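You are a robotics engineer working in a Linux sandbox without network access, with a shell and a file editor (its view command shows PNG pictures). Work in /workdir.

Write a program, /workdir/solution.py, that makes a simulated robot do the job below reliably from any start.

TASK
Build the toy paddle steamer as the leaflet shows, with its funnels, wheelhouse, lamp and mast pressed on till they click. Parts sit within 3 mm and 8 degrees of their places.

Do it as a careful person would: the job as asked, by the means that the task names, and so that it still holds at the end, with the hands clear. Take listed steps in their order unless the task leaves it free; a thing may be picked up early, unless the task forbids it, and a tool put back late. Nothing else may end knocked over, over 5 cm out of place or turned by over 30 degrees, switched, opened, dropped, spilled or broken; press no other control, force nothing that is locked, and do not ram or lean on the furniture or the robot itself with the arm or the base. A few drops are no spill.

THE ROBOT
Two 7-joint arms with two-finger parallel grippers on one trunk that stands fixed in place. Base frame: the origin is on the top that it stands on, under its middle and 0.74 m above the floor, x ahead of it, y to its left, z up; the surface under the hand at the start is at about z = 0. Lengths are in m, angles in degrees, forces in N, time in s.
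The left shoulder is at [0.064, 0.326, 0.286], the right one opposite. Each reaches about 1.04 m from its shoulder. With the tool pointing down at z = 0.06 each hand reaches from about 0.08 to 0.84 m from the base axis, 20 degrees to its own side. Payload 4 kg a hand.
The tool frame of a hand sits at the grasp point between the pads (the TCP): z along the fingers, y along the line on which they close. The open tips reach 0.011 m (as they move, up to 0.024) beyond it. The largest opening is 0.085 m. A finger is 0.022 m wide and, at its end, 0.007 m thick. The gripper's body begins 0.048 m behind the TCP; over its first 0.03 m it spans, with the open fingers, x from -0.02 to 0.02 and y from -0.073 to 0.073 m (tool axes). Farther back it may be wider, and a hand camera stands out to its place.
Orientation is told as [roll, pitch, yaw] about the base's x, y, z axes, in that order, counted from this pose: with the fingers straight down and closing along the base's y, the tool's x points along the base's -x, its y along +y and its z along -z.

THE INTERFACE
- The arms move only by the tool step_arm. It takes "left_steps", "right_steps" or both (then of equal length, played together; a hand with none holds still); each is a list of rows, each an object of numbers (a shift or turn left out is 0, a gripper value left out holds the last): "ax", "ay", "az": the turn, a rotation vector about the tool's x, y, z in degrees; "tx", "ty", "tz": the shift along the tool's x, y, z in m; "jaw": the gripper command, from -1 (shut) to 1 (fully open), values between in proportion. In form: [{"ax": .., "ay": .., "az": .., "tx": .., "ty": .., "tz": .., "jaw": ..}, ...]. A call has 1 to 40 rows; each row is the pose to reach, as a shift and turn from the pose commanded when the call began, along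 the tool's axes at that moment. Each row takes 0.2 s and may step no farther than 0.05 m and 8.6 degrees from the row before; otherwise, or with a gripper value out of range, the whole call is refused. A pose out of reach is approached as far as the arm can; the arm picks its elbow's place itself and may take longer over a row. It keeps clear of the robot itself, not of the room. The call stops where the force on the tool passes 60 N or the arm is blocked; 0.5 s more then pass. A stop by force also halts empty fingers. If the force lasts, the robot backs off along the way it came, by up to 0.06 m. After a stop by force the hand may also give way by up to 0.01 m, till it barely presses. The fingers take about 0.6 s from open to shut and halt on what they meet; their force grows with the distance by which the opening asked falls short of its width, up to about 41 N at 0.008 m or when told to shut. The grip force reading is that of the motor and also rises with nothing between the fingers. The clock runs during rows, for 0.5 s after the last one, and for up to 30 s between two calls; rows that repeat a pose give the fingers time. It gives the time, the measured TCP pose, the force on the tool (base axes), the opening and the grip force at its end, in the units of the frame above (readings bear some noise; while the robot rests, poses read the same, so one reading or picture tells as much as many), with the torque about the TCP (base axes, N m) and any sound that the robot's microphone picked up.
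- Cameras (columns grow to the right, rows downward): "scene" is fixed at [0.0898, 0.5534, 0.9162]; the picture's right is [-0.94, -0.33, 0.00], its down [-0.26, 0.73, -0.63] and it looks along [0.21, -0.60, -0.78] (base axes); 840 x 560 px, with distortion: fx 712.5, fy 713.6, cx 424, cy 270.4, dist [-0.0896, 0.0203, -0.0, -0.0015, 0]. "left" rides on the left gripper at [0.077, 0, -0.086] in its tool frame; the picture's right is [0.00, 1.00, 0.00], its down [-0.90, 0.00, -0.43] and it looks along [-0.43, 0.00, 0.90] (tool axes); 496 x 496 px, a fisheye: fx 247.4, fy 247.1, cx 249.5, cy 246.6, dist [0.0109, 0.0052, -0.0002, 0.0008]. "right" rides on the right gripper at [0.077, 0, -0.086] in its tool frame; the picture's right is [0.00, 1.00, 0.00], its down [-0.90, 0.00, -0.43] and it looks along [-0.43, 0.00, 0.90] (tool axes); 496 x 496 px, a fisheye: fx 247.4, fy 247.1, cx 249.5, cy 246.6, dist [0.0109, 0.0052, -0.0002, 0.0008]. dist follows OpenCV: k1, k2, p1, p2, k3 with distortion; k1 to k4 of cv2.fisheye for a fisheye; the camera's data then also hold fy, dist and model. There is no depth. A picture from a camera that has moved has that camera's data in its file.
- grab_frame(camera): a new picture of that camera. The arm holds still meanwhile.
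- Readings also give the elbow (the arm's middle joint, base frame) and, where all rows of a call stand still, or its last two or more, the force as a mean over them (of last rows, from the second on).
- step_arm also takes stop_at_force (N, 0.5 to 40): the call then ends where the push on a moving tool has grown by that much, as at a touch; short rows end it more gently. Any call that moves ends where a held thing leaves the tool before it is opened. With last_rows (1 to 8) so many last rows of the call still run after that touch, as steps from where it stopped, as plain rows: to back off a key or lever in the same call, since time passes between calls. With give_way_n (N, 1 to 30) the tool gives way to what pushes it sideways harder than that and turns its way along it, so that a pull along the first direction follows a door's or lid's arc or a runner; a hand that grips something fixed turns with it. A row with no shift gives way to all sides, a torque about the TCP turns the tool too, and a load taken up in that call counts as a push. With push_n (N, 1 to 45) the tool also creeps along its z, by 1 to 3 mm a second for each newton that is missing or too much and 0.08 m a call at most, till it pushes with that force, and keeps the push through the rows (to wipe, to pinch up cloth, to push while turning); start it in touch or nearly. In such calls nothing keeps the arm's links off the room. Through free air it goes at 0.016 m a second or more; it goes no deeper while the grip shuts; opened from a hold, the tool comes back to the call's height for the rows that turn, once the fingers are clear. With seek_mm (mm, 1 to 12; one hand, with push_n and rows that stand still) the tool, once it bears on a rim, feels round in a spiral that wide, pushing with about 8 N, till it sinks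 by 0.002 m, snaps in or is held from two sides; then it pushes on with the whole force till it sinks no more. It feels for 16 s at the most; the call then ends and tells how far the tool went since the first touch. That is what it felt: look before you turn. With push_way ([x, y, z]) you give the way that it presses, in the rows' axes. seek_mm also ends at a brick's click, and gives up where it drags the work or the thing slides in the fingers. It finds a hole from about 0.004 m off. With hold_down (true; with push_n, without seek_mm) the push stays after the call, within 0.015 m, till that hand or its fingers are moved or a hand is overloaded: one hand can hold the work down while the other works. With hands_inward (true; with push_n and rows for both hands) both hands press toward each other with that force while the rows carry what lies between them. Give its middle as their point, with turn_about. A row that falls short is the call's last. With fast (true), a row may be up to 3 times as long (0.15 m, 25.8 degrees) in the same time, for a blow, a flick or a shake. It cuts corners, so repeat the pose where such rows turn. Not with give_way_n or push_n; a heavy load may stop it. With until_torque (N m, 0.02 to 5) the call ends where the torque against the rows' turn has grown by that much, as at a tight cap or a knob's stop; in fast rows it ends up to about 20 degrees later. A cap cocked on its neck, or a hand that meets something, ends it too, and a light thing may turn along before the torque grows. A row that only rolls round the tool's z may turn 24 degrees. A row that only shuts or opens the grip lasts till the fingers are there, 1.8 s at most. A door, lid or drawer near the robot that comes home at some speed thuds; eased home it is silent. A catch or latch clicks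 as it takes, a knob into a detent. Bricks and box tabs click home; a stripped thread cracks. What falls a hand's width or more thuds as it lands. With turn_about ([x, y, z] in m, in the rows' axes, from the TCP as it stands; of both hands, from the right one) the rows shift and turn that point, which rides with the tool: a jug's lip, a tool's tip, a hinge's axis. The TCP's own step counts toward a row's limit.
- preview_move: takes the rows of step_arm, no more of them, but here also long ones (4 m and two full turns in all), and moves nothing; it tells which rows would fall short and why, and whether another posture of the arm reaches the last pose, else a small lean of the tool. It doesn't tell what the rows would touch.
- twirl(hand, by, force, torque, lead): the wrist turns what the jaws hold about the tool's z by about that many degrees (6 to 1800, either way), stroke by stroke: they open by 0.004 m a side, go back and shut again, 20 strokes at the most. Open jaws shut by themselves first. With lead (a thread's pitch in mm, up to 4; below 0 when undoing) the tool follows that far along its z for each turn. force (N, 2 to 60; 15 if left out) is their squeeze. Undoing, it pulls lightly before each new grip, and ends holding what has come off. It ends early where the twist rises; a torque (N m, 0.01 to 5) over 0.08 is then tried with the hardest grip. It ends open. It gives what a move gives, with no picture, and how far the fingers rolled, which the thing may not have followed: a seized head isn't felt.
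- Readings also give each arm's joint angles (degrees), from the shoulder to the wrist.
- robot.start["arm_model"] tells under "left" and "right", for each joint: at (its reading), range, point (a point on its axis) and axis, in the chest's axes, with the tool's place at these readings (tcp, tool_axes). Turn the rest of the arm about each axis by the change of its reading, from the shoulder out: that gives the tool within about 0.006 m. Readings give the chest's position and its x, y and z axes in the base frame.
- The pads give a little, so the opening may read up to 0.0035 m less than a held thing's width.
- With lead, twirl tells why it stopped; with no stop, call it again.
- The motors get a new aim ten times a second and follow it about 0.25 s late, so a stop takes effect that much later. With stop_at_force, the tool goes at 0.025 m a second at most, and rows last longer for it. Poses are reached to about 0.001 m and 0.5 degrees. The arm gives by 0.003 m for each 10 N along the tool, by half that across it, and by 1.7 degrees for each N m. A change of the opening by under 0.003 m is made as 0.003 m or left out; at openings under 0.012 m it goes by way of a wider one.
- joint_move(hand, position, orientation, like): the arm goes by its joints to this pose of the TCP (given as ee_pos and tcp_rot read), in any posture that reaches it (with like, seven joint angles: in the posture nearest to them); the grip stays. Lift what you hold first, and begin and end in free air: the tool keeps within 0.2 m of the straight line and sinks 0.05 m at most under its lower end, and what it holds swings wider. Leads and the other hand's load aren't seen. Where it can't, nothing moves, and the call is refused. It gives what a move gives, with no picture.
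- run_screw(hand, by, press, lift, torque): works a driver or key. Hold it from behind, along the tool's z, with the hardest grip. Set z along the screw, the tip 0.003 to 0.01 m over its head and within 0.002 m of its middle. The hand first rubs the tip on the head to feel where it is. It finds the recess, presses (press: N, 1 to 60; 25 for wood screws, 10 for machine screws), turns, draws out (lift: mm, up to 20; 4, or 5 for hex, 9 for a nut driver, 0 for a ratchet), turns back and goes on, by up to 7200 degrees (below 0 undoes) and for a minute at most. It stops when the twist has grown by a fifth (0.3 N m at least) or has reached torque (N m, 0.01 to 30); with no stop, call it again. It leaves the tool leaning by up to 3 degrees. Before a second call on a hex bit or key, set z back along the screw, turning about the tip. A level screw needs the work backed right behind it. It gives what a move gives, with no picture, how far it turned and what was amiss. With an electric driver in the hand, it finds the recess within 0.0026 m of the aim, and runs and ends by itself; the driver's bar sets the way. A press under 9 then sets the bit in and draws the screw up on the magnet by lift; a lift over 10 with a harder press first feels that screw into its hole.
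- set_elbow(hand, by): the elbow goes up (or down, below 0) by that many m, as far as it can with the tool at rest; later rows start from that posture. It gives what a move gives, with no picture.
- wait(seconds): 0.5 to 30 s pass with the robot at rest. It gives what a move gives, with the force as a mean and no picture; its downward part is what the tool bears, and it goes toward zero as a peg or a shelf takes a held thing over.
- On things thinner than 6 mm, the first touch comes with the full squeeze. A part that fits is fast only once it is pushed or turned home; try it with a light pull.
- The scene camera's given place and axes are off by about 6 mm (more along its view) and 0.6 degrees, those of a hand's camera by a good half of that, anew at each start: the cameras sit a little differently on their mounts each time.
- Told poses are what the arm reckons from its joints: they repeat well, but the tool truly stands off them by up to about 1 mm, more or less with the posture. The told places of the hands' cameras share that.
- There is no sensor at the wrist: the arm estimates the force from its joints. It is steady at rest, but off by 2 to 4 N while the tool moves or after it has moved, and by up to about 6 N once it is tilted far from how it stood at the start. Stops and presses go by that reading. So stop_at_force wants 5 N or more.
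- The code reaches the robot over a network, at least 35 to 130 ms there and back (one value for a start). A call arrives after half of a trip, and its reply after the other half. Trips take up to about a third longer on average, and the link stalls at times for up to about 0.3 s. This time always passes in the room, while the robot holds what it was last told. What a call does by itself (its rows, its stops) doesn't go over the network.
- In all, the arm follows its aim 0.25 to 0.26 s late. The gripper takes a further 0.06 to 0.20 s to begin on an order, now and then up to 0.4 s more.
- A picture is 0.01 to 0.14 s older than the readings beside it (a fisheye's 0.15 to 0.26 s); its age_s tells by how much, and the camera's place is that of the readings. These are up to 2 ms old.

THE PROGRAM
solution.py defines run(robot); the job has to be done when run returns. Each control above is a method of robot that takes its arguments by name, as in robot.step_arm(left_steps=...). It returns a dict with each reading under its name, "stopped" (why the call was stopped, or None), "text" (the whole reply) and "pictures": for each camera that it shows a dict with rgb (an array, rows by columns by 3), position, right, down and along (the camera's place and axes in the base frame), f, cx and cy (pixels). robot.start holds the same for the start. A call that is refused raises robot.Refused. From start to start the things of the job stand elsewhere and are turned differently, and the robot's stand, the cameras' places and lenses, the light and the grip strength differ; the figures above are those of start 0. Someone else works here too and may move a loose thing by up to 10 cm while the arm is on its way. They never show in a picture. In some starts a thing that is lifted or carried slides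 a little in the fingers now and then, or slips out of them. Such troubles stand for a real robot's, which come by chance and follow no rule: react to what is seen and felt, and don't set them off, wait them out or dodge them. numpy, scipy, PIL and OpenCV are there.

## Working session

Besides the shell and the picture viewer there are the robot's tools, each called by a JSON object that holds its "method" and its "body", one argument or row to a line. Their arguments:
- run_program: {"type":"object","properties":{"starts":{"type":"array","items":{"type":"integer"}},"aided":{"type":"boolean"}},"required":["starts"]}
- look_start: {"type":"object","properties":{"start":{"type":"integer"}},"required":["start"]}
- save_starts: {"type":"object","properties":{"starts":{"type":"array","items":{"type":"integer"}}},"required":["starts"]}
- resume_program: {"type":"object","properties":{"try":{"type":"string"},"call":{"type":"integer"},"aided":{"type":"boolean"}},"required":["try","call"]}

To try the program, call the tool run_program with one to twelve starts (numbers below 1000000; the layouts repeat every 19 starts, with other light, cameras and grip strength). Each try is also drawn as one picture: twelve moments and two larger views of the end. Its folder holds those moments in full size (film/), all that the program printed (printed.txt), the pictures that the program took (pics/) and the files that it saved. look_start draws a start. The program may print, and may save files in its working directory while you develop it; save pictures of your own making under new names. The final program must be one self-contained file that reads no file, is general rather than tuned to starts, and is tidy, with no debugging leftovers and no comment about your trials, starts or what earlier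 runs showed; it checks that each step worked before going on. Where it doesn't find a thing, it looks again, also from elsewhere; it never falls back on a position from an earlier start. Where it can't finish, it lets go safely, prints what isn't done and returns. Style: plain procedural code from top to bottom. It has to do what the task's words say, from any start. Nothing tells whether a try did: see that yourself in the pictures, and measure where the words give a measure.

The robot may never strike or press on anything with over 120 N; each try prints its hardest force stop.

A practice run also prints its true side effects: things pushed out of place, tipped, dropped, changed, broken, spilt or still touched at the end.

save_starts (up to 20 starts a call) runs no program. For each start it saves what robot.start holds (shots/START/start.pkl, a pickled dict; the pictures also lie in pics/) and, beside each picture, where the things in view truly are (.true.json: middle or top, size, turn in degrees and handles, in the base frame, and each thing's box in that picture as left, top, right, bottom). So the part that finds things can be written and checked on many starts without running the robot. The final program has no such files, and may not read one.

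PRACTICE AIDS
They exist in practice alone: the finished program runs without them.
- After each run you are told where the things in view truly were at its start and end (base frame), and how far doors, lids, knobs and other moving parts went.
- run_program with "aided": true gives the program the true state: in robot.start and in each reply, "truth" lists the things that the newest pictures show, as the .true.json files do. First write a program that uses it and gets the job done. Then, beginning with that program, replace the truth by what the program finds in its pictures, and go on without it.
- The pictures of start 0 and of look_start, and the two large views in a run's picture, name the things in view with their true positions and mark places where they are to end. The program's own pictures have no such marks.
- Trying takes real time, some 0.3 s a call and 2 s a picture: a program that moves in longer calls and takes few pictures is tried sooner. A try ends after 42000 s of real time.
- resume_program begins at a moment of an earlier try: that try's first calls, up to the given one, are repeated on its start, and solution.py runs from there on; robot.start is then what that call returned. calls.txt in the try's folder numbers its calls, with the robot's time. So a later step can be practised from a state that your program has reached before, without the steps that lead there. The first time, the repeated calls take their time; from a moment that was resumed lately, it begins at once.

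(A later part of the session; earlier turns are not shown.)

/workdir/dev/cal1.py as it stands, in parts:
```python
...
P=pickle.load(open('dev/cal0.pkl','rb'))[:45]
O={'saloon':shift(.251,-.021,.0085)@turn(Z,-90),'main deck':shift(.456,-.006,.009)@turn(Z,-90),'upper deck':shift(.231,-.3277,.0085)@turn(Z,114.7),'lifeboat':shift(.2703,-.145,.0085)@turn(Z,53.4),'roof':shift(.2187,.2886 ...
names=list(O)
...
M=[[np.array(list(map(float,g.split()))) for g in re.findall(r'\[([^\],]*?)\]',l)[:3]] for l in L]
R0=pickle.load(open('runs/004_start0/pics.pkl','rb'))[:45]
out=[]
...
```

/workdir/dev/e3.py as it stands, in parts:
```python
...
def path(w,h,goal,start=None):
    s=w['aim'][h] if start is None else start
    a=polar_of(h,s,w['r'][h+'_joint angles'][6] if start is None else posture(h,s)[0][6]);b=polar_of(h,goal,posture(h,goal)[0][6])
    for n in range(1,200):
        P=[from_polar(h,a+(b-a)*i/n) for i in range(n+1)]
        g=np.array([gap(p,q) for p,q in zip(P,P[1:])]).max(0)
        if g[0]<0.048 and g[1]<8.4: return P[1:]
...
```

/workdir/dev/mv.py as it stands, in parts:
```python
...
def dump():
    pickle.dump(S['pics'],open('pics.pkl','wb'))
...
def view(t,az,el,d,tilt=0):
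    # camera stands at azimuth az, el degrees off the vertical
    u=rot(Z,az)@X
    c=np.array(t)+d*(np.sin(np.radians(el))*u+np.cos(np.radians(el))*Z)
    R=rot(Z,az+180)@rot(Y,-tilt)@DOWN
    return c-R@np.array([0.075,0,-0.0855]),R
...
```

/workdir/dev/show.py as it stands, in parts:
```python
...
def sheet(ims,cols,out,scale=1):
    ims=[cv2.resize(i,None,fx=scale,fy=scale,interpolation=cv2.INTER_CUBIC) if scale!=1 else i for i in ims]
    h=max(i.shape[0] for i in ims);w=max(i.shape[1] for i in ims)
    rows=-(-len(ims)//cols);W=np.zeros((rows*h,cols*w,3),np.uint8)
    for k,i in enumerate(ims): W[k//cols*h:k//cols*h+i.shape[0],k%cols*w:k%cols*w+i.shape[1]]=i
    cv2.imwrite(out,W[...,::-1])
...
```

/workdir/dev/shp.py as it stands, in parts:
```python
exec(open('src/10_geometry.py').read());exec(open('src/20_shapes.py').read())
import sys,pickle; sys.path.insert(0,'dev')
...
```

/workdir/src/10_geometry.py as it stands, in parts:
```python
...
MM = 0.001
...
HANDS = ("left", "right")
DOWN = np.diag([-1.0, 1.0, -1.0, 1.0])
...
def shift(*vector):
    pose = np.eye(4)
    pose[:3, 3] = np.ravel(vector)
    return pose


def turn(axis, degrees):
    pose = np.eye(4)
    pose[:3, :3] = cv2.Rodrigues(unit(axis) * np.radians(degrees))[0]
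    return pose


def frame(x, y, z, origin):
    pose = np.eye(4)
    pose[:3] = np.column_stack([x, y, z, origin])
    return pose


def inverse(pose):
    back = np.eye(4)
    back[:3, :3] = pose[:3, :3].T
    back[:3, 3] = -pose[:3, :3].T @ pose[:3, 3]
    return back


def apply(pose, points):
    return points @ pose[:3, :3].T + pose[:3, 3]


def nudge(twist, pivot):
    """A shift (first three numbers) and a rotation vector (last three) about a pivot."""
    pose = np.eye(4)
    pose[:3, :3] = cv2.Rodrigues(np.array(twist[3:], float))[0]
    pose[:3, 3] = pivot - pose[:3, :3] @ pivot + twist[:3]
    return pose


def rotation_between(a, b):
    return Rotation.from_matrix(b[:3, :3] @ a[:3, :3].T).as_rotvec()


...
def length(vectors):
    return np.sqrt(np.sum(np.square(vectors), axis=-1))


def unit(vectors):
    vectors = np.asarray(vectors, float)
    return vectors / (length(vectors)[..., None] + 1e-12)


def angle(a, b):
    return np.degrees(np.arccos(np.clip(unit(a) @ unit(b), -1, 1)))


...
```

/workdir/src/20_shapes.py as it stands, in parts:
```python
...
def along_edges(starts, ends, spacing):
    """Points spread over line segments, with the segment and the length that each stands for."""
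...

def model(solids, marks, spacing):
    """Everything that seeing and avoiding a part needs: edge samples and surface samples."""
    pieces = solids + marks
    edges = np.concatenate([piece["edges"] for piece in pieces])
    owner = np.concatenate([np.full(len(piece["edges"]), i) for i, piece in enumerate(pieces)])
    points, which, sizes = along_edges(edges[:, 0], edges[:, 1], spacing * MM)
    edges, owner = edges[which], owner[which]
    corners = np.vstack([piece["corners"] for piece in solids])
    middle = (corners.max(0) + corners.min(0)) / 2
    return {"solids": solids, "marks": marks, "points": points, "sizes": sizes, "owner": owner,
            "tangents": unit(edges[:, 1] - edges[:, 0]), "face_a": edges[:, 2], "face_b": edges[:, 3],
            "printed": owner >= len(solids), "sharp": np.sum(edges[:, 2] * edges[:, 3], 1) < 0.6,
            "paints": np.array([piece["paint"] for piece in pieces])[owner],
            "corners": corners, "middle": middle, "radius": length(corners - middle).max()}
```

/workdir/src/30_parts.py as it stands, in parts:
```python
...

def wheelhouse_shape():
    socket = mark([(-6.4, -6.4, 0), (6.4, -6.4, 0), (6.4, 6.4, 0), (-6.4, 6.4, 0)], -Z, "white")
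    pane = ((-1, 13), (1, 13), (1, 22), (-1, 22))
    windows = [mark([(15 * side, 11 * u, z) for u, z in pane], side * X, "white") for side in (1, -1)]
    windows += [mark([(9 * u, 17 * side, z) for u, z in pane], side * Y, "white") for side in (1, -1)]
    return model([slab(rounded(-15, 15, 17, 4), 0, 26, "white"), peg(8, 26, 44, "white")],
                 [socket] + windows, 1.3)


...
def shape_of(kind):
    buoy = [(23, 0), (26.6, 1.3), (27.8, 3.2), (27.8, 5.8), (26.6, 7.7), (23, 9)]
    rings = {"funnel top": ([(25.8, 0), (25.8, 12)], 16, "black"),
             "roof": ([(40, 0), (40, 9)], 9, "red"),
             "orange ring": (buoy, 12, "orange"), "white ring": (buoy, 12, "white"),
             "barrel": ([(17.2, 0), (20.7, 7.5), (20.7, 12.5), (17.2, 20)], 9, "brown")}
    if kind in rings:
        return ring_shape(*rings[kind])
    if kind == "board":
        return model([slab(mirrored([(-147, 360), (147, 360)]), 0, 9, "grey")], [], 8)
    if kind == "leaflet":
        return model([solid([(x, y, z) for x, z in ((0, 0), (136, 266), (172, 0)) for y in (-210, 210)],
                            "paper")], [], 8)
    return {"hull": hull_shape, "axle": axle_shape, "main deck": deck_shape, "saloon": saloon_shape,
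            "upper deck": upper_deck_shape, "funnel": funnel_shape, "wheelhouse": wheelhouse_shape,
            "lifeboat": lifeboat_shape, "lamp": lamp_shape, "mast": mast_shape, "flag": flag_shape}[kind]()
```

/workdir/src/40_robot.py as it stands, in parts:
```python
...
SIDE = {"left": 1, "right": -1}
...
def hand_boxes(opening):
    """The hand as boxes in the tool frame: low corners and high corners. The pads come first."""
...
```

View /workdir/pics/a.png

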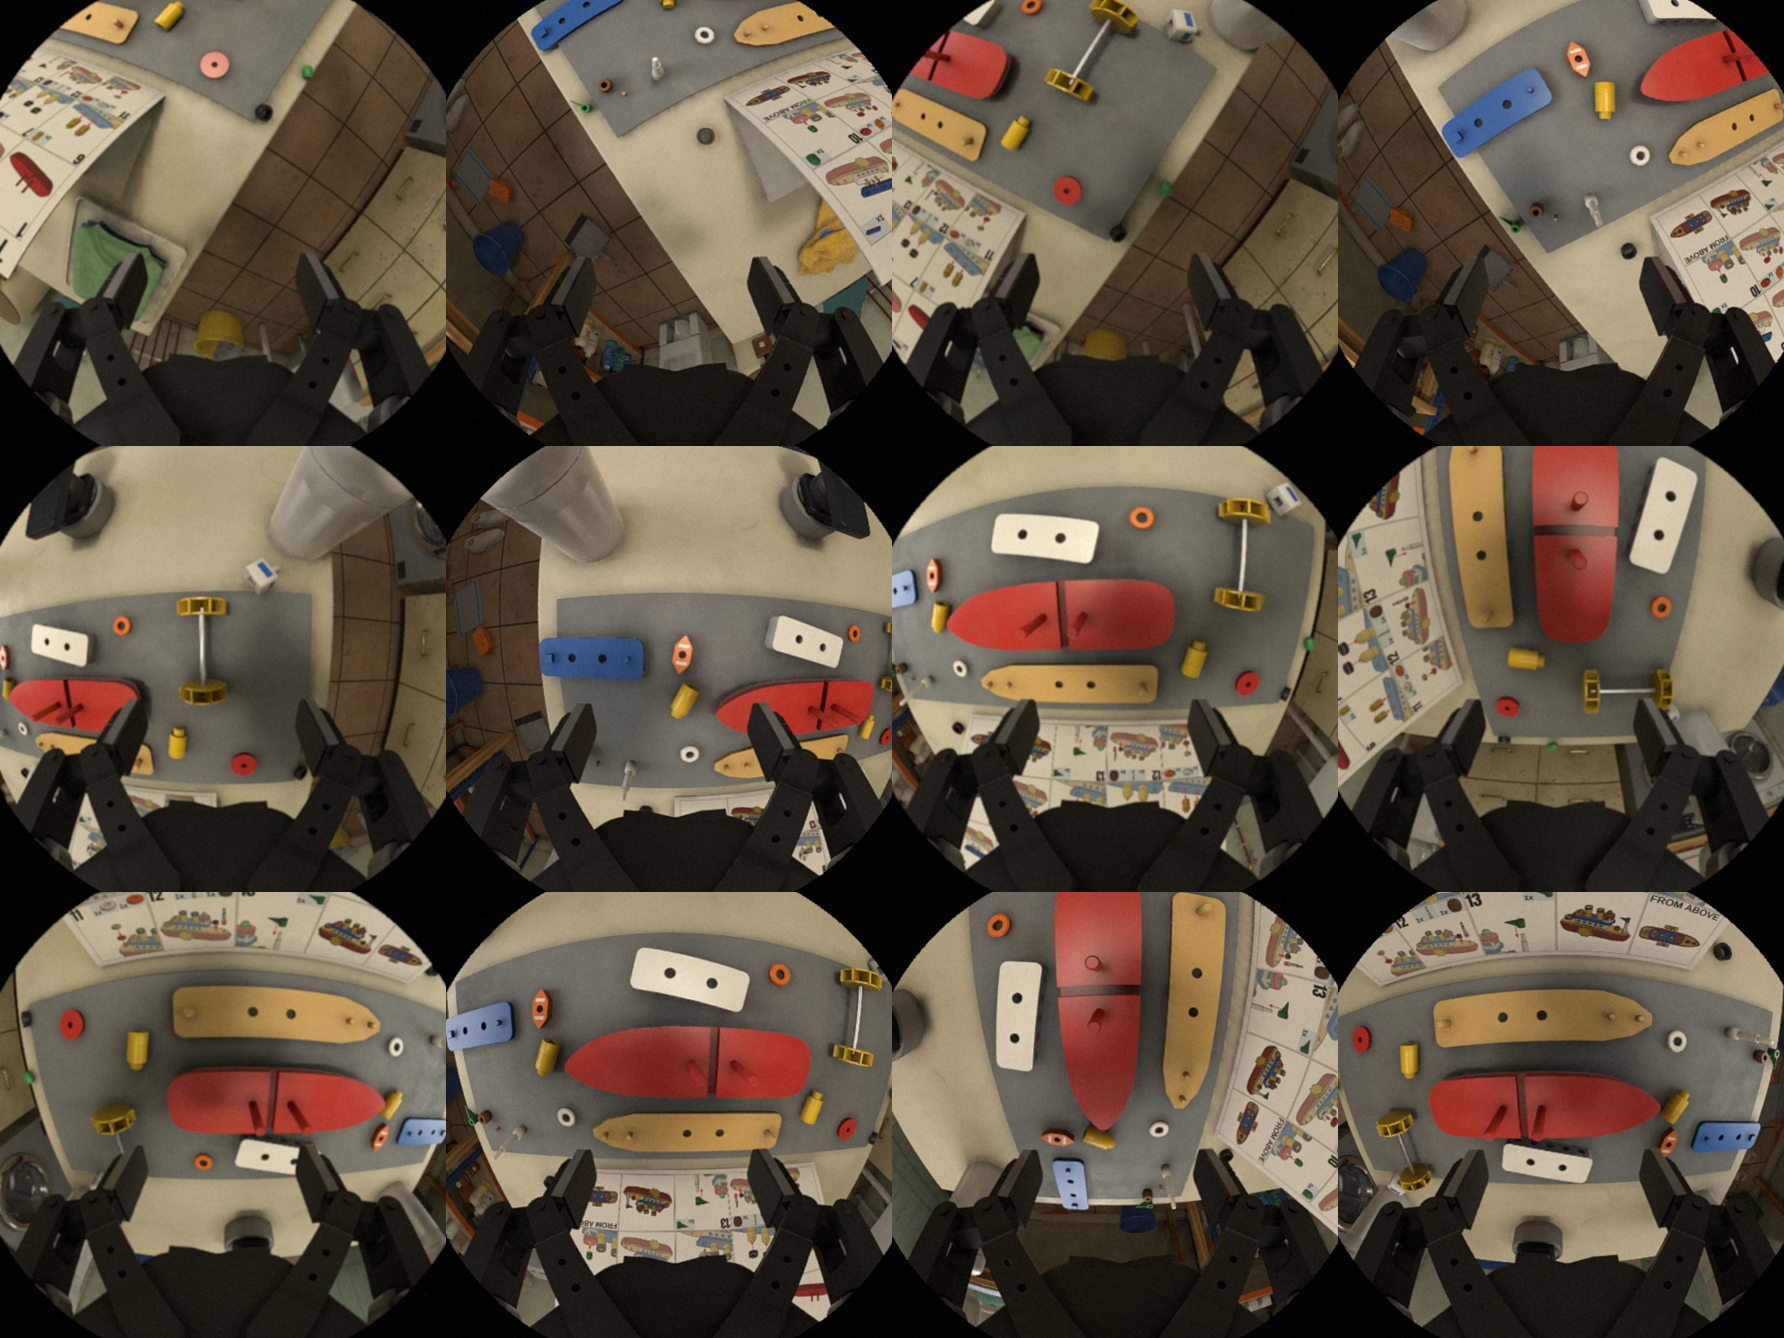

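View /workdir/start0/pics/000_scene.png

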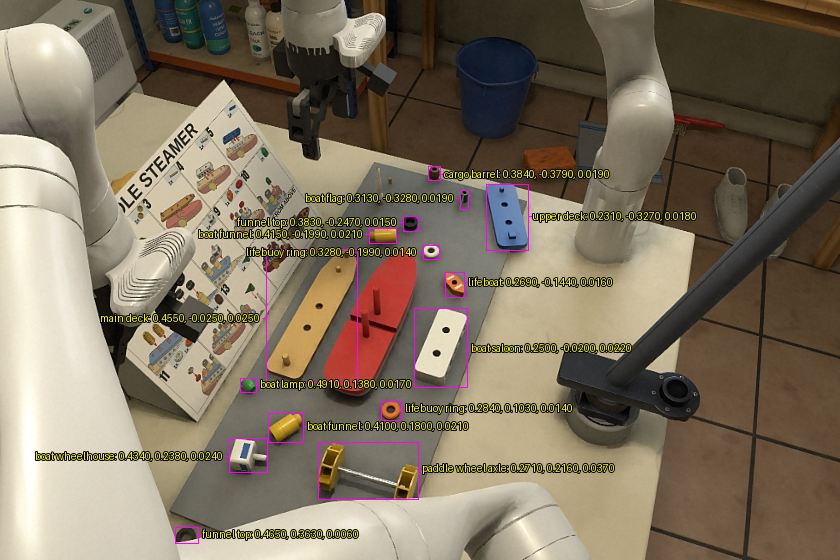

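View /workdir/pics/leaf.png

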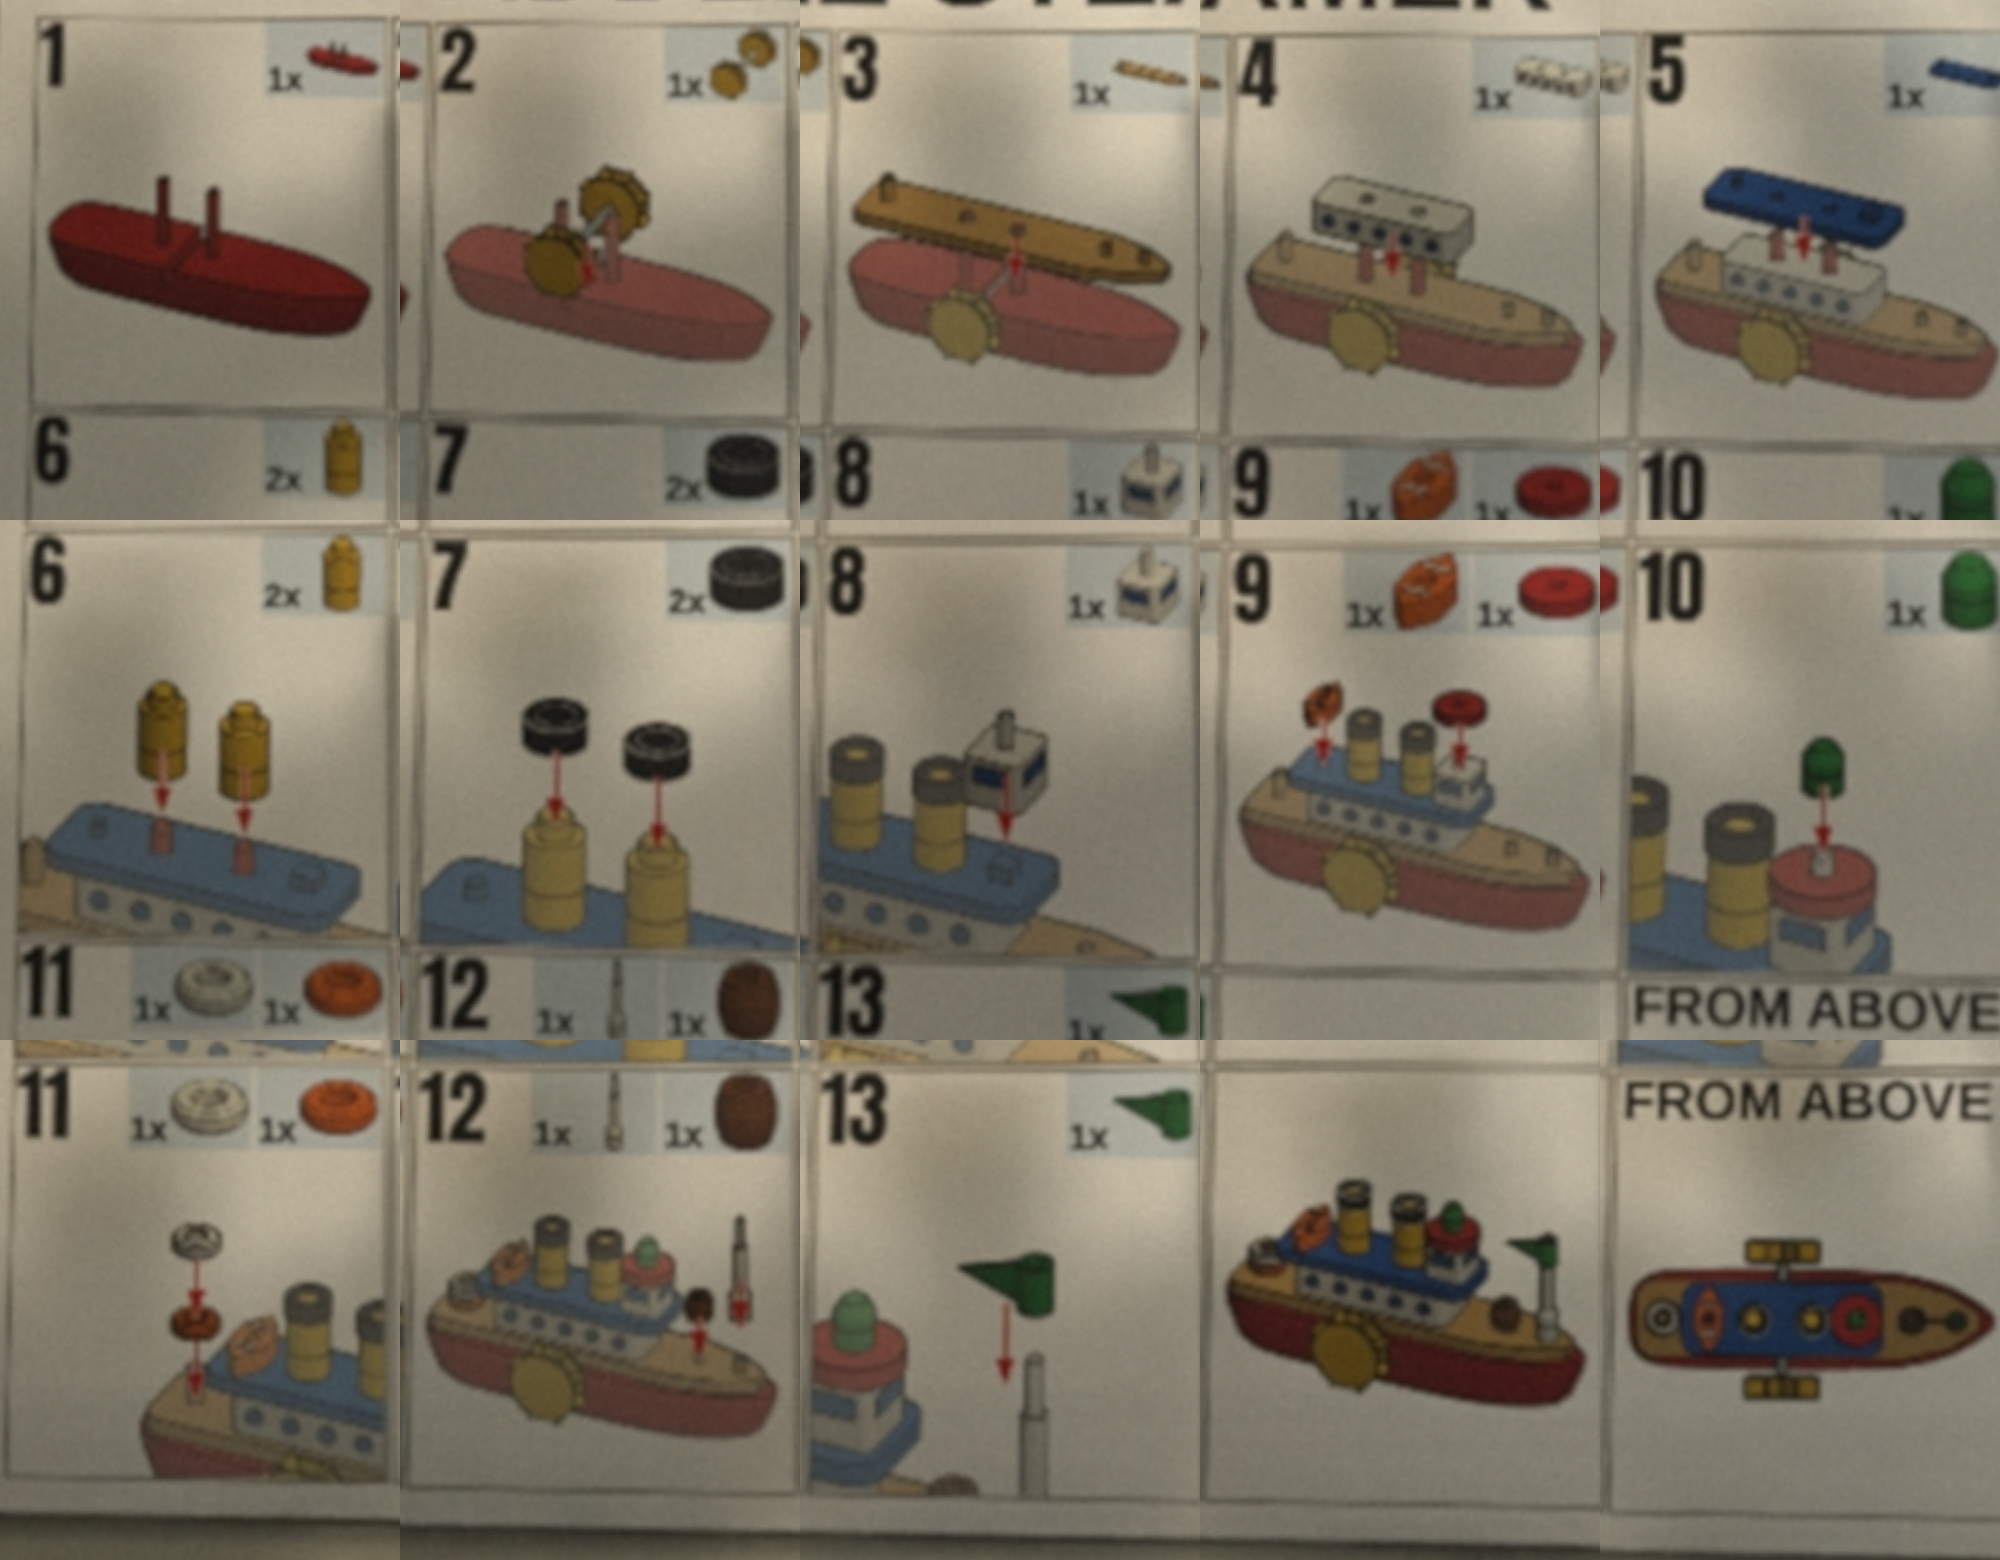

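```bash
cd /workdir; python3 - <<'E'
s=open('src/20_shapes.py').read()
old=s[s.index('def model('):]
new='''def skin_of(piece, spacing):
    """Points spread evenly over a piece's faces, with their normals."""
    a, b, c = piece["triangles"].transpose(1, 0, 2)
    areas = np.cumsum(length(np.cross(b - a, c - a)) / 2)
    steps = np.arange(0.5, areas[-1] / spacing ** 2)
    which = np.searchsorted(areas, steps * spacing ** 2)
    u, v = np.sqrt(steps[:, None] * 0.7548777 % 1), steps[:, None] * 0.5698403 % 1
    return a[which] + u * (b - a)[which] + u * v * (c - b)[which], piece["normals"][which]


def model(solids, marks, spacing):
    """Everything that seeing and avoiding a part needs: edge samples and surface samples."""
    pieces = solids + marks
    edges = np.concatenate([piece["edges"] for piece in pieces])
    owner = np.concatenate([np.full(len(piece["edges"]), i) for i, piece in enumerate(pieces)])
    points, which, sizes = along_edges(edges[:, 0], edges[:, 1], spacing * MM)
    edges, owner = edges[which], owner[which]
    sharp = np.sum(edges[:, 2] * edges[:, 3], 1) < 0.6
    corners = np.vstack([piece["corners"] for piece in solids])
    middle = (corners.max(0) + corners.min(0)) / 2
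    skins = [skin_of(piece, 2 * spacing * MM) for piece in solids]
    skin, normals = (np.vstack(column) for column in zip(*skins))
    return {"solids": solids, "points": points, "sizes": sizes, "printed": owner >= len(solids), "sharp": sharp,
            "tangents": unit(edges[:, 1] - edges[:, 0]), "face_a": edges[:, 2], "face_b": edges[:, 3],
            "paints": np.array([piece["paint"] for piece in pieces])[owner], "paint": solids[0]["paint"],
            "skin": skin, "normals": normals, "cloud": np.vstack([corners, skin, points[sharp][::2]]),
            "skin paints": np.repeat([piece["paint"] for piece in solids], [len(s) for s, _ in skins]),
            "corners": corners, "middle": middle, "radius": length(corners - middle).max()}


'''
open('src/20_shapes.py','w').write(s.replace(old,new))
E
cat > src/50_cameras.py <<'E'
# ---------------------------------------------------------------- the hands' cameras

def tool_pose(reading, hand):
    pose = shift(reading[hand + "_ee_pos"])
    pose[:3, :3] = Rotation.from_euler("xyz", reading[hand + "_tcp_rot"], degrees=True).as_matrix()
    return pose @ DOWN


def view_of(picture, hand, reading):
    """A hand's picture, with where its camera and both hands were."""
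    return {"hand": hand, "rgb": cv2.GaussianBlur(np.asarray(picture["rgb"], np.float32), (0, 0), 0.6),
            "told": frame(picture["right"], picture["down"], picture["along"], picture["position"]),
            "focus": np.array([picture["f"], picture["fy"]]), "centre": np.array([picture["cx"], picture["cy"]]),
            "bend": np.r_[np.array(picture["dist"])[::-1], 1],
            "hands": {h: (tool_pose(reading, h), reading[h + "_gripper_width"]) for h in HANDS}}


def camera_of(cell, view):
    return view["told"] @ cell["mounts"][view["hand"]]


def project(view, camera, points):
    local = (points - camera[:3, 3]) @ camera[:3, :3]
    aside = length(local[..., :2]) + 1e-12
    off_axis = np.arctan2(aside, local[..., 2])
    scale = off_axis * np.polyval(view["bend"], off_axis ** 2) / aside
    return local[..., :2] * scale[..., None] * view["focus"] + view["centre"]


def sample(image, pixels, method=cv2.INTER_LINEAR):
    grid = np.asarray(pixels, np.float32).reshape(len(pixels), -1, 2)
    return cv2.remap(image, grid, None, method).reshape(pixels.shape[:-1] + image.shape[2:])


def behind_planes(planes, points, eye):
    """Which points a convex piece hides from the eye."""
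    near, far = points @ planes[:, :3].T + planes[:, 3], planes[:, :3] @ eye + planes[:, 3]
    cut = near / (near - far + 1e-15)
    return np.where(near > far, cut, 0).max(1).clip(0) < np.where(near <= far, cut, 1).min(1).clip(None, 1)


def behind_thing(thing, points, eye, margin):
    back = inverse(thing["pose"])
    points, eye = apply(back, points), apply(back, eye)
    rays = unit(points - eye)
    hidden = np.zeros(len(points), bool)
    for piece in shape_of(thing["kind"])["solids"]:
        line = piece["middle"] - eye
        close = np.flatnonzero(line @ line - (rays @ line) ** 2 < (piece["radius"] + 2 * MM) ** 2)
        if len(close):
            hidden[close] |= behind_planes(piece["planes"] - [0, 0, 0, margin], points[close], eye)
    return hidden


def behind_hand(pose, opening, points, eye, own):
    low, high = (corners[:13 if own else None, None] for corners in hand_boxes(opening))
    points, eye = apply(inverse(pose), points), apply(inverse(pose), eye)
    first, second = ((bound - points) / (eye - points + 1e-15) for bound in (low - 0.7 * MM, high + 0.7 * MM))
    enter, leave = np.minimum(first, second).max(2), np.maximum(first, second).min(2)
    return (enter.clip(0) < leave.clip(None, 1)).any(0)


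def in_sight(view, camera, points, things):
    """Which points lie in the picture, hidden neither by the hands nor by the things."""
    pixels = project(view, camera, points) - view["centre"]
    seen = (length(pixels) < 252) & (abs(pixels).max(1) < 240)
    for hand, (pose, opening) in view["hands"].items():
        seen[seen] = ~behind_hand(pose, opening, points[seen], camera[:3, 3], hand == view["hand"])
    for thing in things:
        seen[seen] = ~behind_thing(thing, points[seen], camera[:3, 3], -0.3 * MM)
    return seen


def facing_edges(shape, eye, outline_only=False):
    """The edge samples that would show from an eye (in the part's frame) if nothing hid them."""
    rays = unit(eye - shape["points"])
    a, b = np.sum(rays * shape["face_a"], 1), np.sum(rays * shape["face_b"], 1)
    crease = shape["sharp"] & (np.minimum(a, b) > 0.2) & (not outline_only)
    chosen = np.flatnonzero(np.where(shape["printed"], a > 0.25, (a * b < 0) | crease))
    return chosen, (shape["printed"] | ~crease)[chosen]


def draw_edges(view, camera, shape, pose, chosen):
    """Edge samples in a picture: points, pixels, outward normals, and the pixels of edge each stands for."""
    points = apply(pose, shape["points"][chosen])
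    outward = shape["face_b"][chosen] + shape["face_a"][chosen] * ~shape["printed"][chosen, None]
    steps = np.array([0 * outward, shape["tangents"][chosen], outward]) @ pose[:3, :3].T
    pixels, along, out = project(view, camera, points + 1e-4 * steps)
    normals = unit((along - pixels)[:, ::-1] * [1, -1])
    normals *= np.where(np.sum(normals * (out - pixels), 1) < 0, -1, 1)[:, None]
    return points, pixels, normals, np.minimum(length(along - pixels) * 1e4 * shape["sizes"][chosen], 4)


E
cat > dev/lib.py <<'E'
import glob,sys,pickle,json
sys.path.insert(0,'/workdir/dev')
for f in sorted(glob.glob('/workdir/src/*.py')): exec(compile(open(f).read(),f,'exec'))
from show import sheet
np.set_printoptions(precision=2,suppress=True,linewidth=190)
NAMES={'paddle wheel axle':'axle','main deck':'main deck','boat saloon':'saloon','upper deck':'upper deck','funnel top':'funnel top','wheelhouse roof':'roof','lifeboat':'lifeboat','lifebuoy ring':'ring','cargo barrel':'barrel','boat flag':'flag','boat funnel':'funnel','boat wheelhouse':'wheelhouse','boat lamp':'lamp','boat mast':'mast'}
def truth(s):
    seen={}
    for c in ('scene','left','right'):
        for t in json.load(open(f'/workdir/shots/{s}/pics/000_{c}.true.json'))['things']:
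            if t['name'] in NAMES: seen[(t['name'],tuple(t['centre']))]=t
    out=[]
    for t in seen.values():
        k=NAMES[t['name']]
        if k=='ring': k='orange ring' if t['centre'][1]>0 else 'white ring'
        out.append(dict(t,kind=k))
    return out
def survey_views(s):
    return [view_of(p,p['cam'],p['reading']) for p in pickle.load(open(f'/workdir/data/survey{s}.pkl','rb'))]
def zoom(view,camera,t,half,n=300,label='',pts=None,gain=1.25):
    o=camera[:3,3];a=unit(t-o);r=np.cross(a,Z)
    r=unit(r) if length(r)>.15 else unit(camera[:3,0]-a*(a@camera[:3,0]));d=np.cross(a,r)
    u,v=np.meshgrid(np.linspace(-half,half,n),np.linspace(-half,half,n))
    im=np.clip(sample(view['rgb'],project(view,camera,t+u[...,None]*r+v[...,None]*d),cv2.INTER_CUBIC)*gain,0,255).astype(np.uint8)
    for P,col in zip(pts or [],[(0,255,255),(255,0,255),(0,255,0),(255,255,0)]*9):
        q=P-o;D=length(t-o)
        for x,y in zip((q@r/(q@a)*D/half+1)*(n-1)/2,(q@d/(q@a)*D/half+1)*(n-1)/2):
            if 0<=x<n-1 and 0<=y<n-1: im[int(x*0+y+.5),int(x+.5)]=col;im[int(y+.5),int(x+.5)-1]=col
    cv2.putText(im,str(label),(3,12),0,0.42,(0,0,0),3);cv2.putText(im,str(label),(3,12),0,0.42,(255,255,255),1)
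    return im
def edge_points(view,camera,thing,things):
    sh=shape_of(thing['kind']);ch,_=facing_edges(sh,apply(inverse(thing['pose']),camera[:3,3]))
    P=apply(thing['pose'],sh['points'][ch]);return P[in_sight(view,camera,P,things)]
E
python3 - <<'E'
exec(open('/workdir/dev/lib.py').read())
for k in ['hull','axle','main deck','saloon','upper deck','funnel','funnel top','wheelhouse','roof','lifeboat','lamp','orange ring','barrel','mast','flag','board','leaflet']:
    s=shape_of(k);print(k,len(s['points']),len(s['skin']),len(s['cloud']))
for s in range(19):
    print(s,[(t['kind'],t['tilt'],t['yaw'],t['size']if s==0 else '') for t in truth(s) if s==0 or t['tilt'] not in(0,90) or (t['kind']=='barrel' and t['tilt'])])
E
```

```text
hull 2393 2796 3417
axle 1348 847 1163
main deck 1318 2139 2714
saloon 704 1199 1461
upper deck 956 2238 2706
funnel 1064 484 722
funnel top 448 351 491
wheelhouse 1072 841 1145
roof 504 633 829
lifeboat 400 549 743
lamp 812 309 463
orange ring 728 303 499
barrel 728 297 493
mast 1264 360 584
flag 876 438 658
board 512 1725 1989
leaflet 342 1391 1568
0 [('axle', 0, 93.0, [0.055, 0.12, 0.055]), ('main deck', 0, -90.0, [0.258, 0.058, 0.032]), ('saloon', 0, -90.0, [0.12, 0.046, 0.026]), ('upper deck', 0, 115.0, [0.152, 0.054, 0.017]), ('funnel top', 0, 30.0, [0.026, 0.025, 0.012]), ('funnel top', 0, -78.0, [0.026, 0.025, 0.012]), ('roof', 0, -124.0, [0.04, 0.04, 0.009]), ('lifeboat', 0, 53.0, [0.022, 0.05, 0.013]), ('orange ring', 0, 102.0, [0.028, 0.026, 0.009]), ('white ring', 0, -55.0, [0.028, 0.026, 0.009]), ('barrel', 0, 125.0, [0.021, 0.021, 0.02]), ('flag', 0, -86.0, [0.039, 0.014, 0.02]), ('funnel', 90, -31.0, [0.024, 0.023, 0.045]), ('funnel', 90, 114.0, [0.024, 0.023, 0.045]), ('wheelhouse', 90, -168.0, [0.03, 0.034, 0.044]), ('lamp',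 90, 159.0, [0.016, 0.016, 0.02])]
1 [('funnel top', 33, 33.0, '')]
2 [('funnel top', 42, -7.0, ''), ('roof', 15, 73.0, ''), ('barrel', 180, -113.0, '')]
3 [('axle', 5, -59.0, '')]
4 []
5 [('funnel top', 34, -42.0, ''), ('wheelhouse', 98, -180.0, '')]
6 [('wheelhouse', 117, 102.0, '')]
7 [('axle', 5, -81.0, ''), ('roof', 21, 41.0, '')]
8 [('funnel top', 37, 128.0, '')]
9 [('upper deck', 6, -180.0, '')]
10 [('funnel top', 30, 45.0, ''), ('roof', 21, -171.0, '')]
11 [('funnel top', 33, 92.0, ''), ('roof', 16, -115.0, '')]
12 [('axle', 5, 139.0, ''), ('funnel top', 32, -106.0, '')]
13 []
14 [('axle', 5, -27.0, '')]
15 []
16 []
17 []
18 [('axle', 5, -133.0, ''), ('funnel top', 34, -40.0, ''), ('barrel', 90, -9.0, '')]
```

```bash
cd /workdir; cat > src/55_fitting.py <<'E'
# ---------------------------------------------------------------- fitting shapes to edges

TONES = np.array([[0.4, 0.4, 0.4], [1.0, -1.0, 0.0], [0.6, 0.6, -1.2]], np.float32)


def find_edges(view, pixels, normals, reach):
    """How far along each normal the likeliest edge lies (pixels), and how clear it is (0 to 1)."""
    steps = np.arange(-reach - 1, reach + 1.01, 0.25)
    line = sample(view["rgb"], pixels[:, None] + normals[:, None] * steps[:, None], cv2.INTER_CUBIC)
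    slope, steps = length((line[:, 8:] - line[:, :-8]) @ TONES.T), steps[5:-5]
    peaks = slope[:, 1:-1] * (slope[:, 1:-1] >= np.maximum(slope[:, 2:], slope[:, :-2]))
    best = np.argmax(np.sqrt(peaks) * np.exp(-(steps / reach) ** 2), 1)
    return steps[best], np.clip((peaks[np.arange(len(best)), best] - 7) / 25, 0, 1)


def freedom(things, pose, shifts, turns):
    """How far things may move together in a fit: mm along and degrees about the axes of a pose."""
    return {"things": things, "frame": pose,
            "spread": np.r_[np.ones(3) * shifts * MM, np.ones(3) * np.radians(turns)]}


def motion(pose, twist):
    return pose @ nudge(twist, np.zeros(3)) @ inverse(pose)


def among(thing, things):
    return any(thing is other for other in things)


def fit(cell, views, freedoms, reaches=(5, 3, 2, 2), calibrate=False):
    """Move things (and, a little, the cameras) till their edges lie on those in the pictures."""
    things = list({id(thing): thing for free in freedoms for thing in free["things"]}.values())
    blockers = things + [other for other in cell["things"] if not among(other, things)]
    first = len(freedoms)
    freedoms = freedoms + [freedom([], camera_of(cell, view), 0.45, 0.06) for view in views]
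    freedoms += [freedom([], np.eye(4), 4 * calibrate, 0.5 * calibrate) for _ in HANDS]
    spreads = np.array([free["spread"] for free in freedoms])
    state = np.zeros(spreads.shape)
    began = [thing["pose"] for thing in things]
    movers = [[i for i in range(first) if among(thing, freedoms[i]["things"])] for thing in things]
    for reach in reaches:
        slopes, misses, weights = [np.zeros((1, state.size))], [[0]], [[0]]
        for thing in things:
            thing["shown"] = thing["matched"] = 0
        for k, view in enumerate(views):
            own = [first + k, first + len(views) + HANDS.index(view["hand"])]
            camera = view["camera"] = camera_of(cell, view) @ nudge((state * spreads)[own].sum(0), np.zeros(3))
            for thing, moved_by in zip(things, movers):
                shape = shape_of(thing["kind"])
                chosen, _ = facing_edges(shape, apply(inverse(thing["pose"]), camera[:3, 3]))
                chosen = chosen[in_sight(view, camera, apply(thing["pose"], shape["points"][chosen]), blockers)]
                if len(chosen) < 4:
                    continue
                points, pixels, normals, sizes = draw_edges(view, camera, shape, thing["pose"], chosen)
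                miss, clear = find_edges(view, pixels, normals, reach)
                pull = np.sum((project(view, camera, points + 1e-4 * np.eye(3)[:, None]) - pixels) * normals, 2).T
                slope = np.zeros((len(chosen), *state.shape))
                for i in moved_by + own:
                    pose, sign = (camera, -1e4) if i in own else (freedoms[i]["frame"], 1e4)
                    twists = np.hstack([pull @ pose[:3, :3], np.cross(points - pose[:3, 3], pull) @ pose[:3, :3]])
                    slope[:, i] = sign * twists * spreads[i]
                slopes.append(slope.reshape(len(chosen), -1))
                misses.append(miss + slopes[-1] @ state.ravel())
                weights.append(clear * sizes)
                thing["shown"] += sizes.sum()
                thing["matched"] += sizes @ (clear * (abs(miss) < 1))
        slopes, misses, weights = np.vstack(slopes), np.concatenate(misses), np.concatenate(weights)
        for scale in (0.6, 0.35, 0.25):
            robust = weights / (1 + ((misses - slopes @ state.ravel()) / (scale * reach)) ** 2) * (2 / reach) ** 2
            doubt = np.linalg.inv(slopes.T * robust @ slopes + np.eye(state.size))
            state = (doubt @ (slopes.T @ (robust * misses))).reshape(state.shape)
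        for thing, pose, moved_by in zip(things, began, movers):
            for i in reversed(moved_by):
                pose = motion(freedoms[i]["frame"], state[i] * spreads[i]) @ pose
            thing["pose"] = pose
    for hand, twist in zip(HANDS, (state * spreads)[-2:]):
        cell["mounts"][hand] = cell["mounts"][hand] @ nudge(twist, np.zeros(3))


E
cat > dev/col0.py <<'E'
exec(open('/workdir/dev/lib.py').read())
def true_things(s):
    T=truth(s);out=[]
    bx=0.355 if s in(0,1,3,7,14) else 0.305
    if s in (4,6): bx=[t for t in T if t['kind']=='main deck'][0]['centre'][0]-.1
    for t in T:
        k=t['kind'];R=turn(Z,t['yaw'])
        if t['tilt']==90 and k!='barrel': R=turn(Z,t['yaw']-(90 if k=='funnel' else 0))@turn(Y,90)
        elif t['tilt'] not in(0,180): continue
        out.append(dict(kind=k,pose=shift(t['centre'])@R@shift(-shape_of(k)['middle'])))
    out.append(dict(kind='hull',pose=shift(bx,-.005,.009)@turn(Z,-90)))
    if not any(t['kind']=='mast' for t in out): out.append(dict(kind='mast',pose=shift(bx+.1,-.28,.009)))
    return out,bx
if __name__=='__main__':
  R={}
  for s in range(19):
    t0=time.time()
    things,bx=true_things(s);V=survey_views(s)
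    cell=dict(things=things,mounts={h:np.eye(4) for h in HANDS})
    big=[t for t in things if t['kind'] in('hull','main deck','saloon')]
    P0=[t['pose'] for t in big]
    fit(cell,V,[freedom([t],t['pose'],(1,1,.2),(.1,.1,1)) for t in big],(12,8,5,3,2),True)
    print(s,round(time.time()-t0,1),*[np.r_[m[:3,3]*1e3,np.degrees(rotation_between(np.eye(4),m))] for m in cell['mounts'].values()],*[((t['pose']-p)[:3,3]*1e3).round(1) for t,p in zip(big,P0)],[round(t['matched']/t['shown'],2) for t in big])
    for t in things:
        if not among(t,big): fit(cell,V,[freedom([t],shift(t['pose'][:3,3]),(1,1,.3),(.1,.1,2))],(3,2))
    R[s]=(cell,bx)
  pickle.dump(R,open('data/cal.pkl','wb'))
E
OMP_NUM_THREADS=1 python3 dev/col0.py 2>&1 | sed 's/np.float64//g'
```

```text
0 1.0 [ 1.52 -4.97 -3.18 -0.51  0.15  0.03] [-3.46 -5.81  2.9  -0.02 -0.06  0.08] [ 0.7 -0.2  0. ] [-0.5 -0.6 -1.3] [ 0.3 -0.9  1.3] [(0.84), (0.87), (0.71)]
1 0.8 [ 4.48  1.67 -0.18 -0.36  0.07 -0.1 ] [-1.38 -4.7   3.75 -0.4  -0.03  0.13] [0.9 0.8 0. ] [-0.5  0.  -1.5] [0.2 0.  1.4] [(0.88), (0.88), (0.76)]
2 0.8 [ 0.85 -3.87 -8.57  0.07  0.25 -0.54] [-0.15 -3.66  7.33  0.02  0.11  0.35] [-0.4  0.6 -0. ] [-1.3 -0.1 -1.2] [-0.8 -0.2  1.1] [(0.74), (0.87), (0.75)]
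3 0.8 [ 1.6  -1.26  0.2  -0.06 -0.14  0.33] [-2.56 -2.2   1.44 -0.45 -0.25  0.16] [ 0.8  0.2 -0.1] [-0.5 -0.5 -1.3] [ 0.1 -0.6  1.3] [(0.88), (0.85), (0.75)]
4 0.8 [ 3.95  0.8  -3.43  0.1   0.11 -0.22] [-0.74 -0.95  0.9  -0.39 -0.15 -0.07] [ 0.2  0.2 -0.1] [-1.  -0.6 -1.2] [-0.3 -0.7  1.2] [(0.87), (0.87), (0.74)]
5 0.8 [ 4.05 -1.    1.29 -0.75 -0.25  0.2 ] [-1.81 -1.49  4.04 -0.07  0.29  0.36] [0.3 0.1 0.2] [-0.7 -0.2 -1.4] [-0.1 -0.5  1.1] [(0.75), (0.79), (0.75)]
6 0.8 [-2.17 -0.9   1.02  0.32  0.06 -0.29] [ 0.41 -2.21 -2.25  0.04  0.23 -0.23] [0.4 0.8 0.2] [-0.9 -0.1 -1.5] [-0.2 -0.2  1.1] [(0.71), (0.73), (0.74)]
7 0.8 [-0.72 -0.4   7.78  0.27  0.08  0.39] [-1.09 -1.88 -1.23 -0.27  0.01  0.14] [ 0.6  0.8 -0.2] [-0.8  0.1 -1.3] [-0.1 -0.   1.4] [(0.87), (0.88), (0.75)]
8 0.8 [ 5.28 -2.05  0.18 -0.16 -0.06 -0.4 ] [  1.54  -3.78 -12.04  -0.8   -0.01   0.27] [0.3 0.1 0.1] [-0.8 -0.5 -1.4] [-0.2 -0.7  1.1] [(0.74), (0.88), (0.78)]
9 0.8 [ 0.81 -1.85  1.85 -0.18  0.05 -0.11] [-1.39 -1.83 -1.47 -0.28 -0.01 -0.12] [-0.3  0.5  0.3] [-1.5 -0.  -1.5] [-0.8 -0.5  1.2] [(0.77), (0.84), (0.76)]
10 0.8 [ 2.94 -0.68  1.29 -0.31  0.4   0.31] [ 1.06 -4.17  0.79  0.21 -0.05  0.33] [0.5 0.4 0.2] [-0.4 -0.  -1.5] [-0.  -0.4  1.2] [(0.74), (0.9), (0.78)]
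11 0.8 [-0.5  -5.19  0.93 -0.21  0.24 -0.3 ] [-1.08 -5.2  -2.49  0.1   0.37  0.13] [0.3 0.7 0. ] [-1.4 -0.3 -1.2] [-0.8 -0.3  1.1] [(0.75), (0.89), (0.77)]
12 0.8 [ 1.86  1.83 -6.53 -0.35 -0.17  0.16] [ 1.55 -5.82  0.99 -0.07  0.52  0.18] [-0.   0.6  0.1] [-1.1 -0.2 -1.3] [-0.5 -0.3  1.1] [(0.77), (0.9), (0.77)]
13 0.8 [-3.48 -2.54  6.25 -0.17  0.31 -0.25] [ 3.21 -1.82  4.46 -0.07  0.08 -0.06] [0.4 1.  0.1] [-0.8  0.8 -1.4] [-0.2  0.2  1.2] [(0.77), (0.82), (0.79)]
14 0.8 [-0.74  2.09 -2.78 -0.17 -0.38  0.11] [ 0.85 -1.79  1.21 -0.66  0.    0.54] [ 0.5  0.3 -0.1] [-0.7  0.1 -1.1] [-0.1 -0.2  1.2] [(0.84), (0.87), (0.74)]
15 0.8 [-3.1  -0.01 -5.58 -0.3   0.24  0.09] [ 0.5  -4.24  2.02 -0.21 -0.04  0.08] [-0.3  1.2 -0. ] [-1.4  0.1 -1.2] [-0.9  0.2  1.2] [(0.74), (0.87), (0.75)]
16 0.8 [ 1.99 -2.5  -1.73 -0.11  0.33  0.1 ] [-2.12 -1.68  7.14 -0.2   0.38  0.46] [-0.   0.9  0.1] [-1.1  0.1 -1.3] [-0.5  0.1  1.2] [(0.76), (0.9), (0.77)]
17 0.8 [-3.71  2.01  1.75 -0.29  0.05  0.05] [-2.28 -4.6  -1.23 -0.64  0.13 -0.04] [0.8 0.5 0.3] [-0.1 -0.4 -1.4] [ 0.3 -0.5  1.1] [(0.74), (0.85), (0.76)]
18 0.8 [ 2.54 -1.39 -2.96  0.03 -0.07  0.01] [ 2.43 -1.88 -1.17 -0.22  0.12  0.32] [-0.2  0.4  0. ] [-1.4 -0.4 -1.3] [-0.8 -0.5  1.2] [(0.78), (0.91), (0.78)]
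```

```bash
cd /workdir; cat > dev/res0.py <<'E'
exec(open('/workdir/dev/col0.py').read().split("if __name__")[0])
P=pickle.load(open('runs/004_start0/pics.pkl','rb'));print(P[0].keys())
def v_old(p):
    r={}
    for h in HANDS:
        r[h+'_ee_pos']=[.4,SIDE[h]*1.,1.];r[h+'_tcp_rot']=[0,0,0];r[h+'_gripper_width']=.085
    h=p['cam'];r[h+'_ee_pos']=p['tool'][0];r[h+'_tcp_rot']=Rotation.from_matrix(p['tool'][1]@DOWN[:3,:3]).as_euler('xyz',degrees=True)
    return view_of(p,h,r)
V=[v_old(p) for p in P if p['cam'] in HANDS]
cell,bx=pickle.load(open('data/cal.pkl','rb'))[0]
things=cell['things'];big=[t for t in things if t['kind'] in('hull','main deck','saloon','upper deck')]
fit(cell,V,[freedom([t],t['pose'],(1,1,.2),(.1,.1,1)) for t in big],(5,3,2,2),True)
print(*[np.r_[m[:3,3]*1e3,np.degrees(rotation_between(np.eye(4),m))] for m in cell['mounts'].values()]);
for t in big: print(t['kind'],t['pose'][:3,3]*1e3,angle(t['pose'][:3,2],Z))
if __name__=='__main__':
  ims=[]
  for k,at in (('main deck',(-100,0,5)),('main deck',(125,0,5)),('saloon',(-45,0,13)),('hull',(-100,0,25))):
    t=[t for t in big if t['kind']==k][0];c=apply(t['pose'],np.array(at)*MM)
    ok=[v for v in V if in_sight(v,v['camera'],c[None],[x for x in things if x is not t])[0]]
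    ok.sort(key=lambda v:length(v['camera'][:3,3]-c)*(1+unit(v['camera'][:3,3]-c)[2]))
    for v in ok[:4]: ims.append(zoom(v,v['camera'],c,.035,450,k,[edge_points(v,v['camera'],t,things)],1.5))
  sheet(ims,4,'pics/a.png')
E
OMP_NUM_THREADS=1 python3 dev/res0.py
```

```text
dict_keys(['position', 'right', 'down', 'along', 'f', 'cx', 'cy', 'fy', 'dist', 'model', 'age_s', 'rgb', 'tag', 'cam', 'tool', 'width', 'truth'])
[ 1.05 -3.97 -2.47 -0.26  0.13  0.01] [-3.4  -5.27  2.87  0.19  0.1   0.11]
main deck [457.2   -6.04   8.96] 0.9242421549824691
saloon [250.25 -20.85   7.58] 0.15137634148690718
upper deck [ 231.11 -328.39    8.88] 0.09947696577838225
hull [355.83  -5.95  11.42] 0.4384658284890235
```

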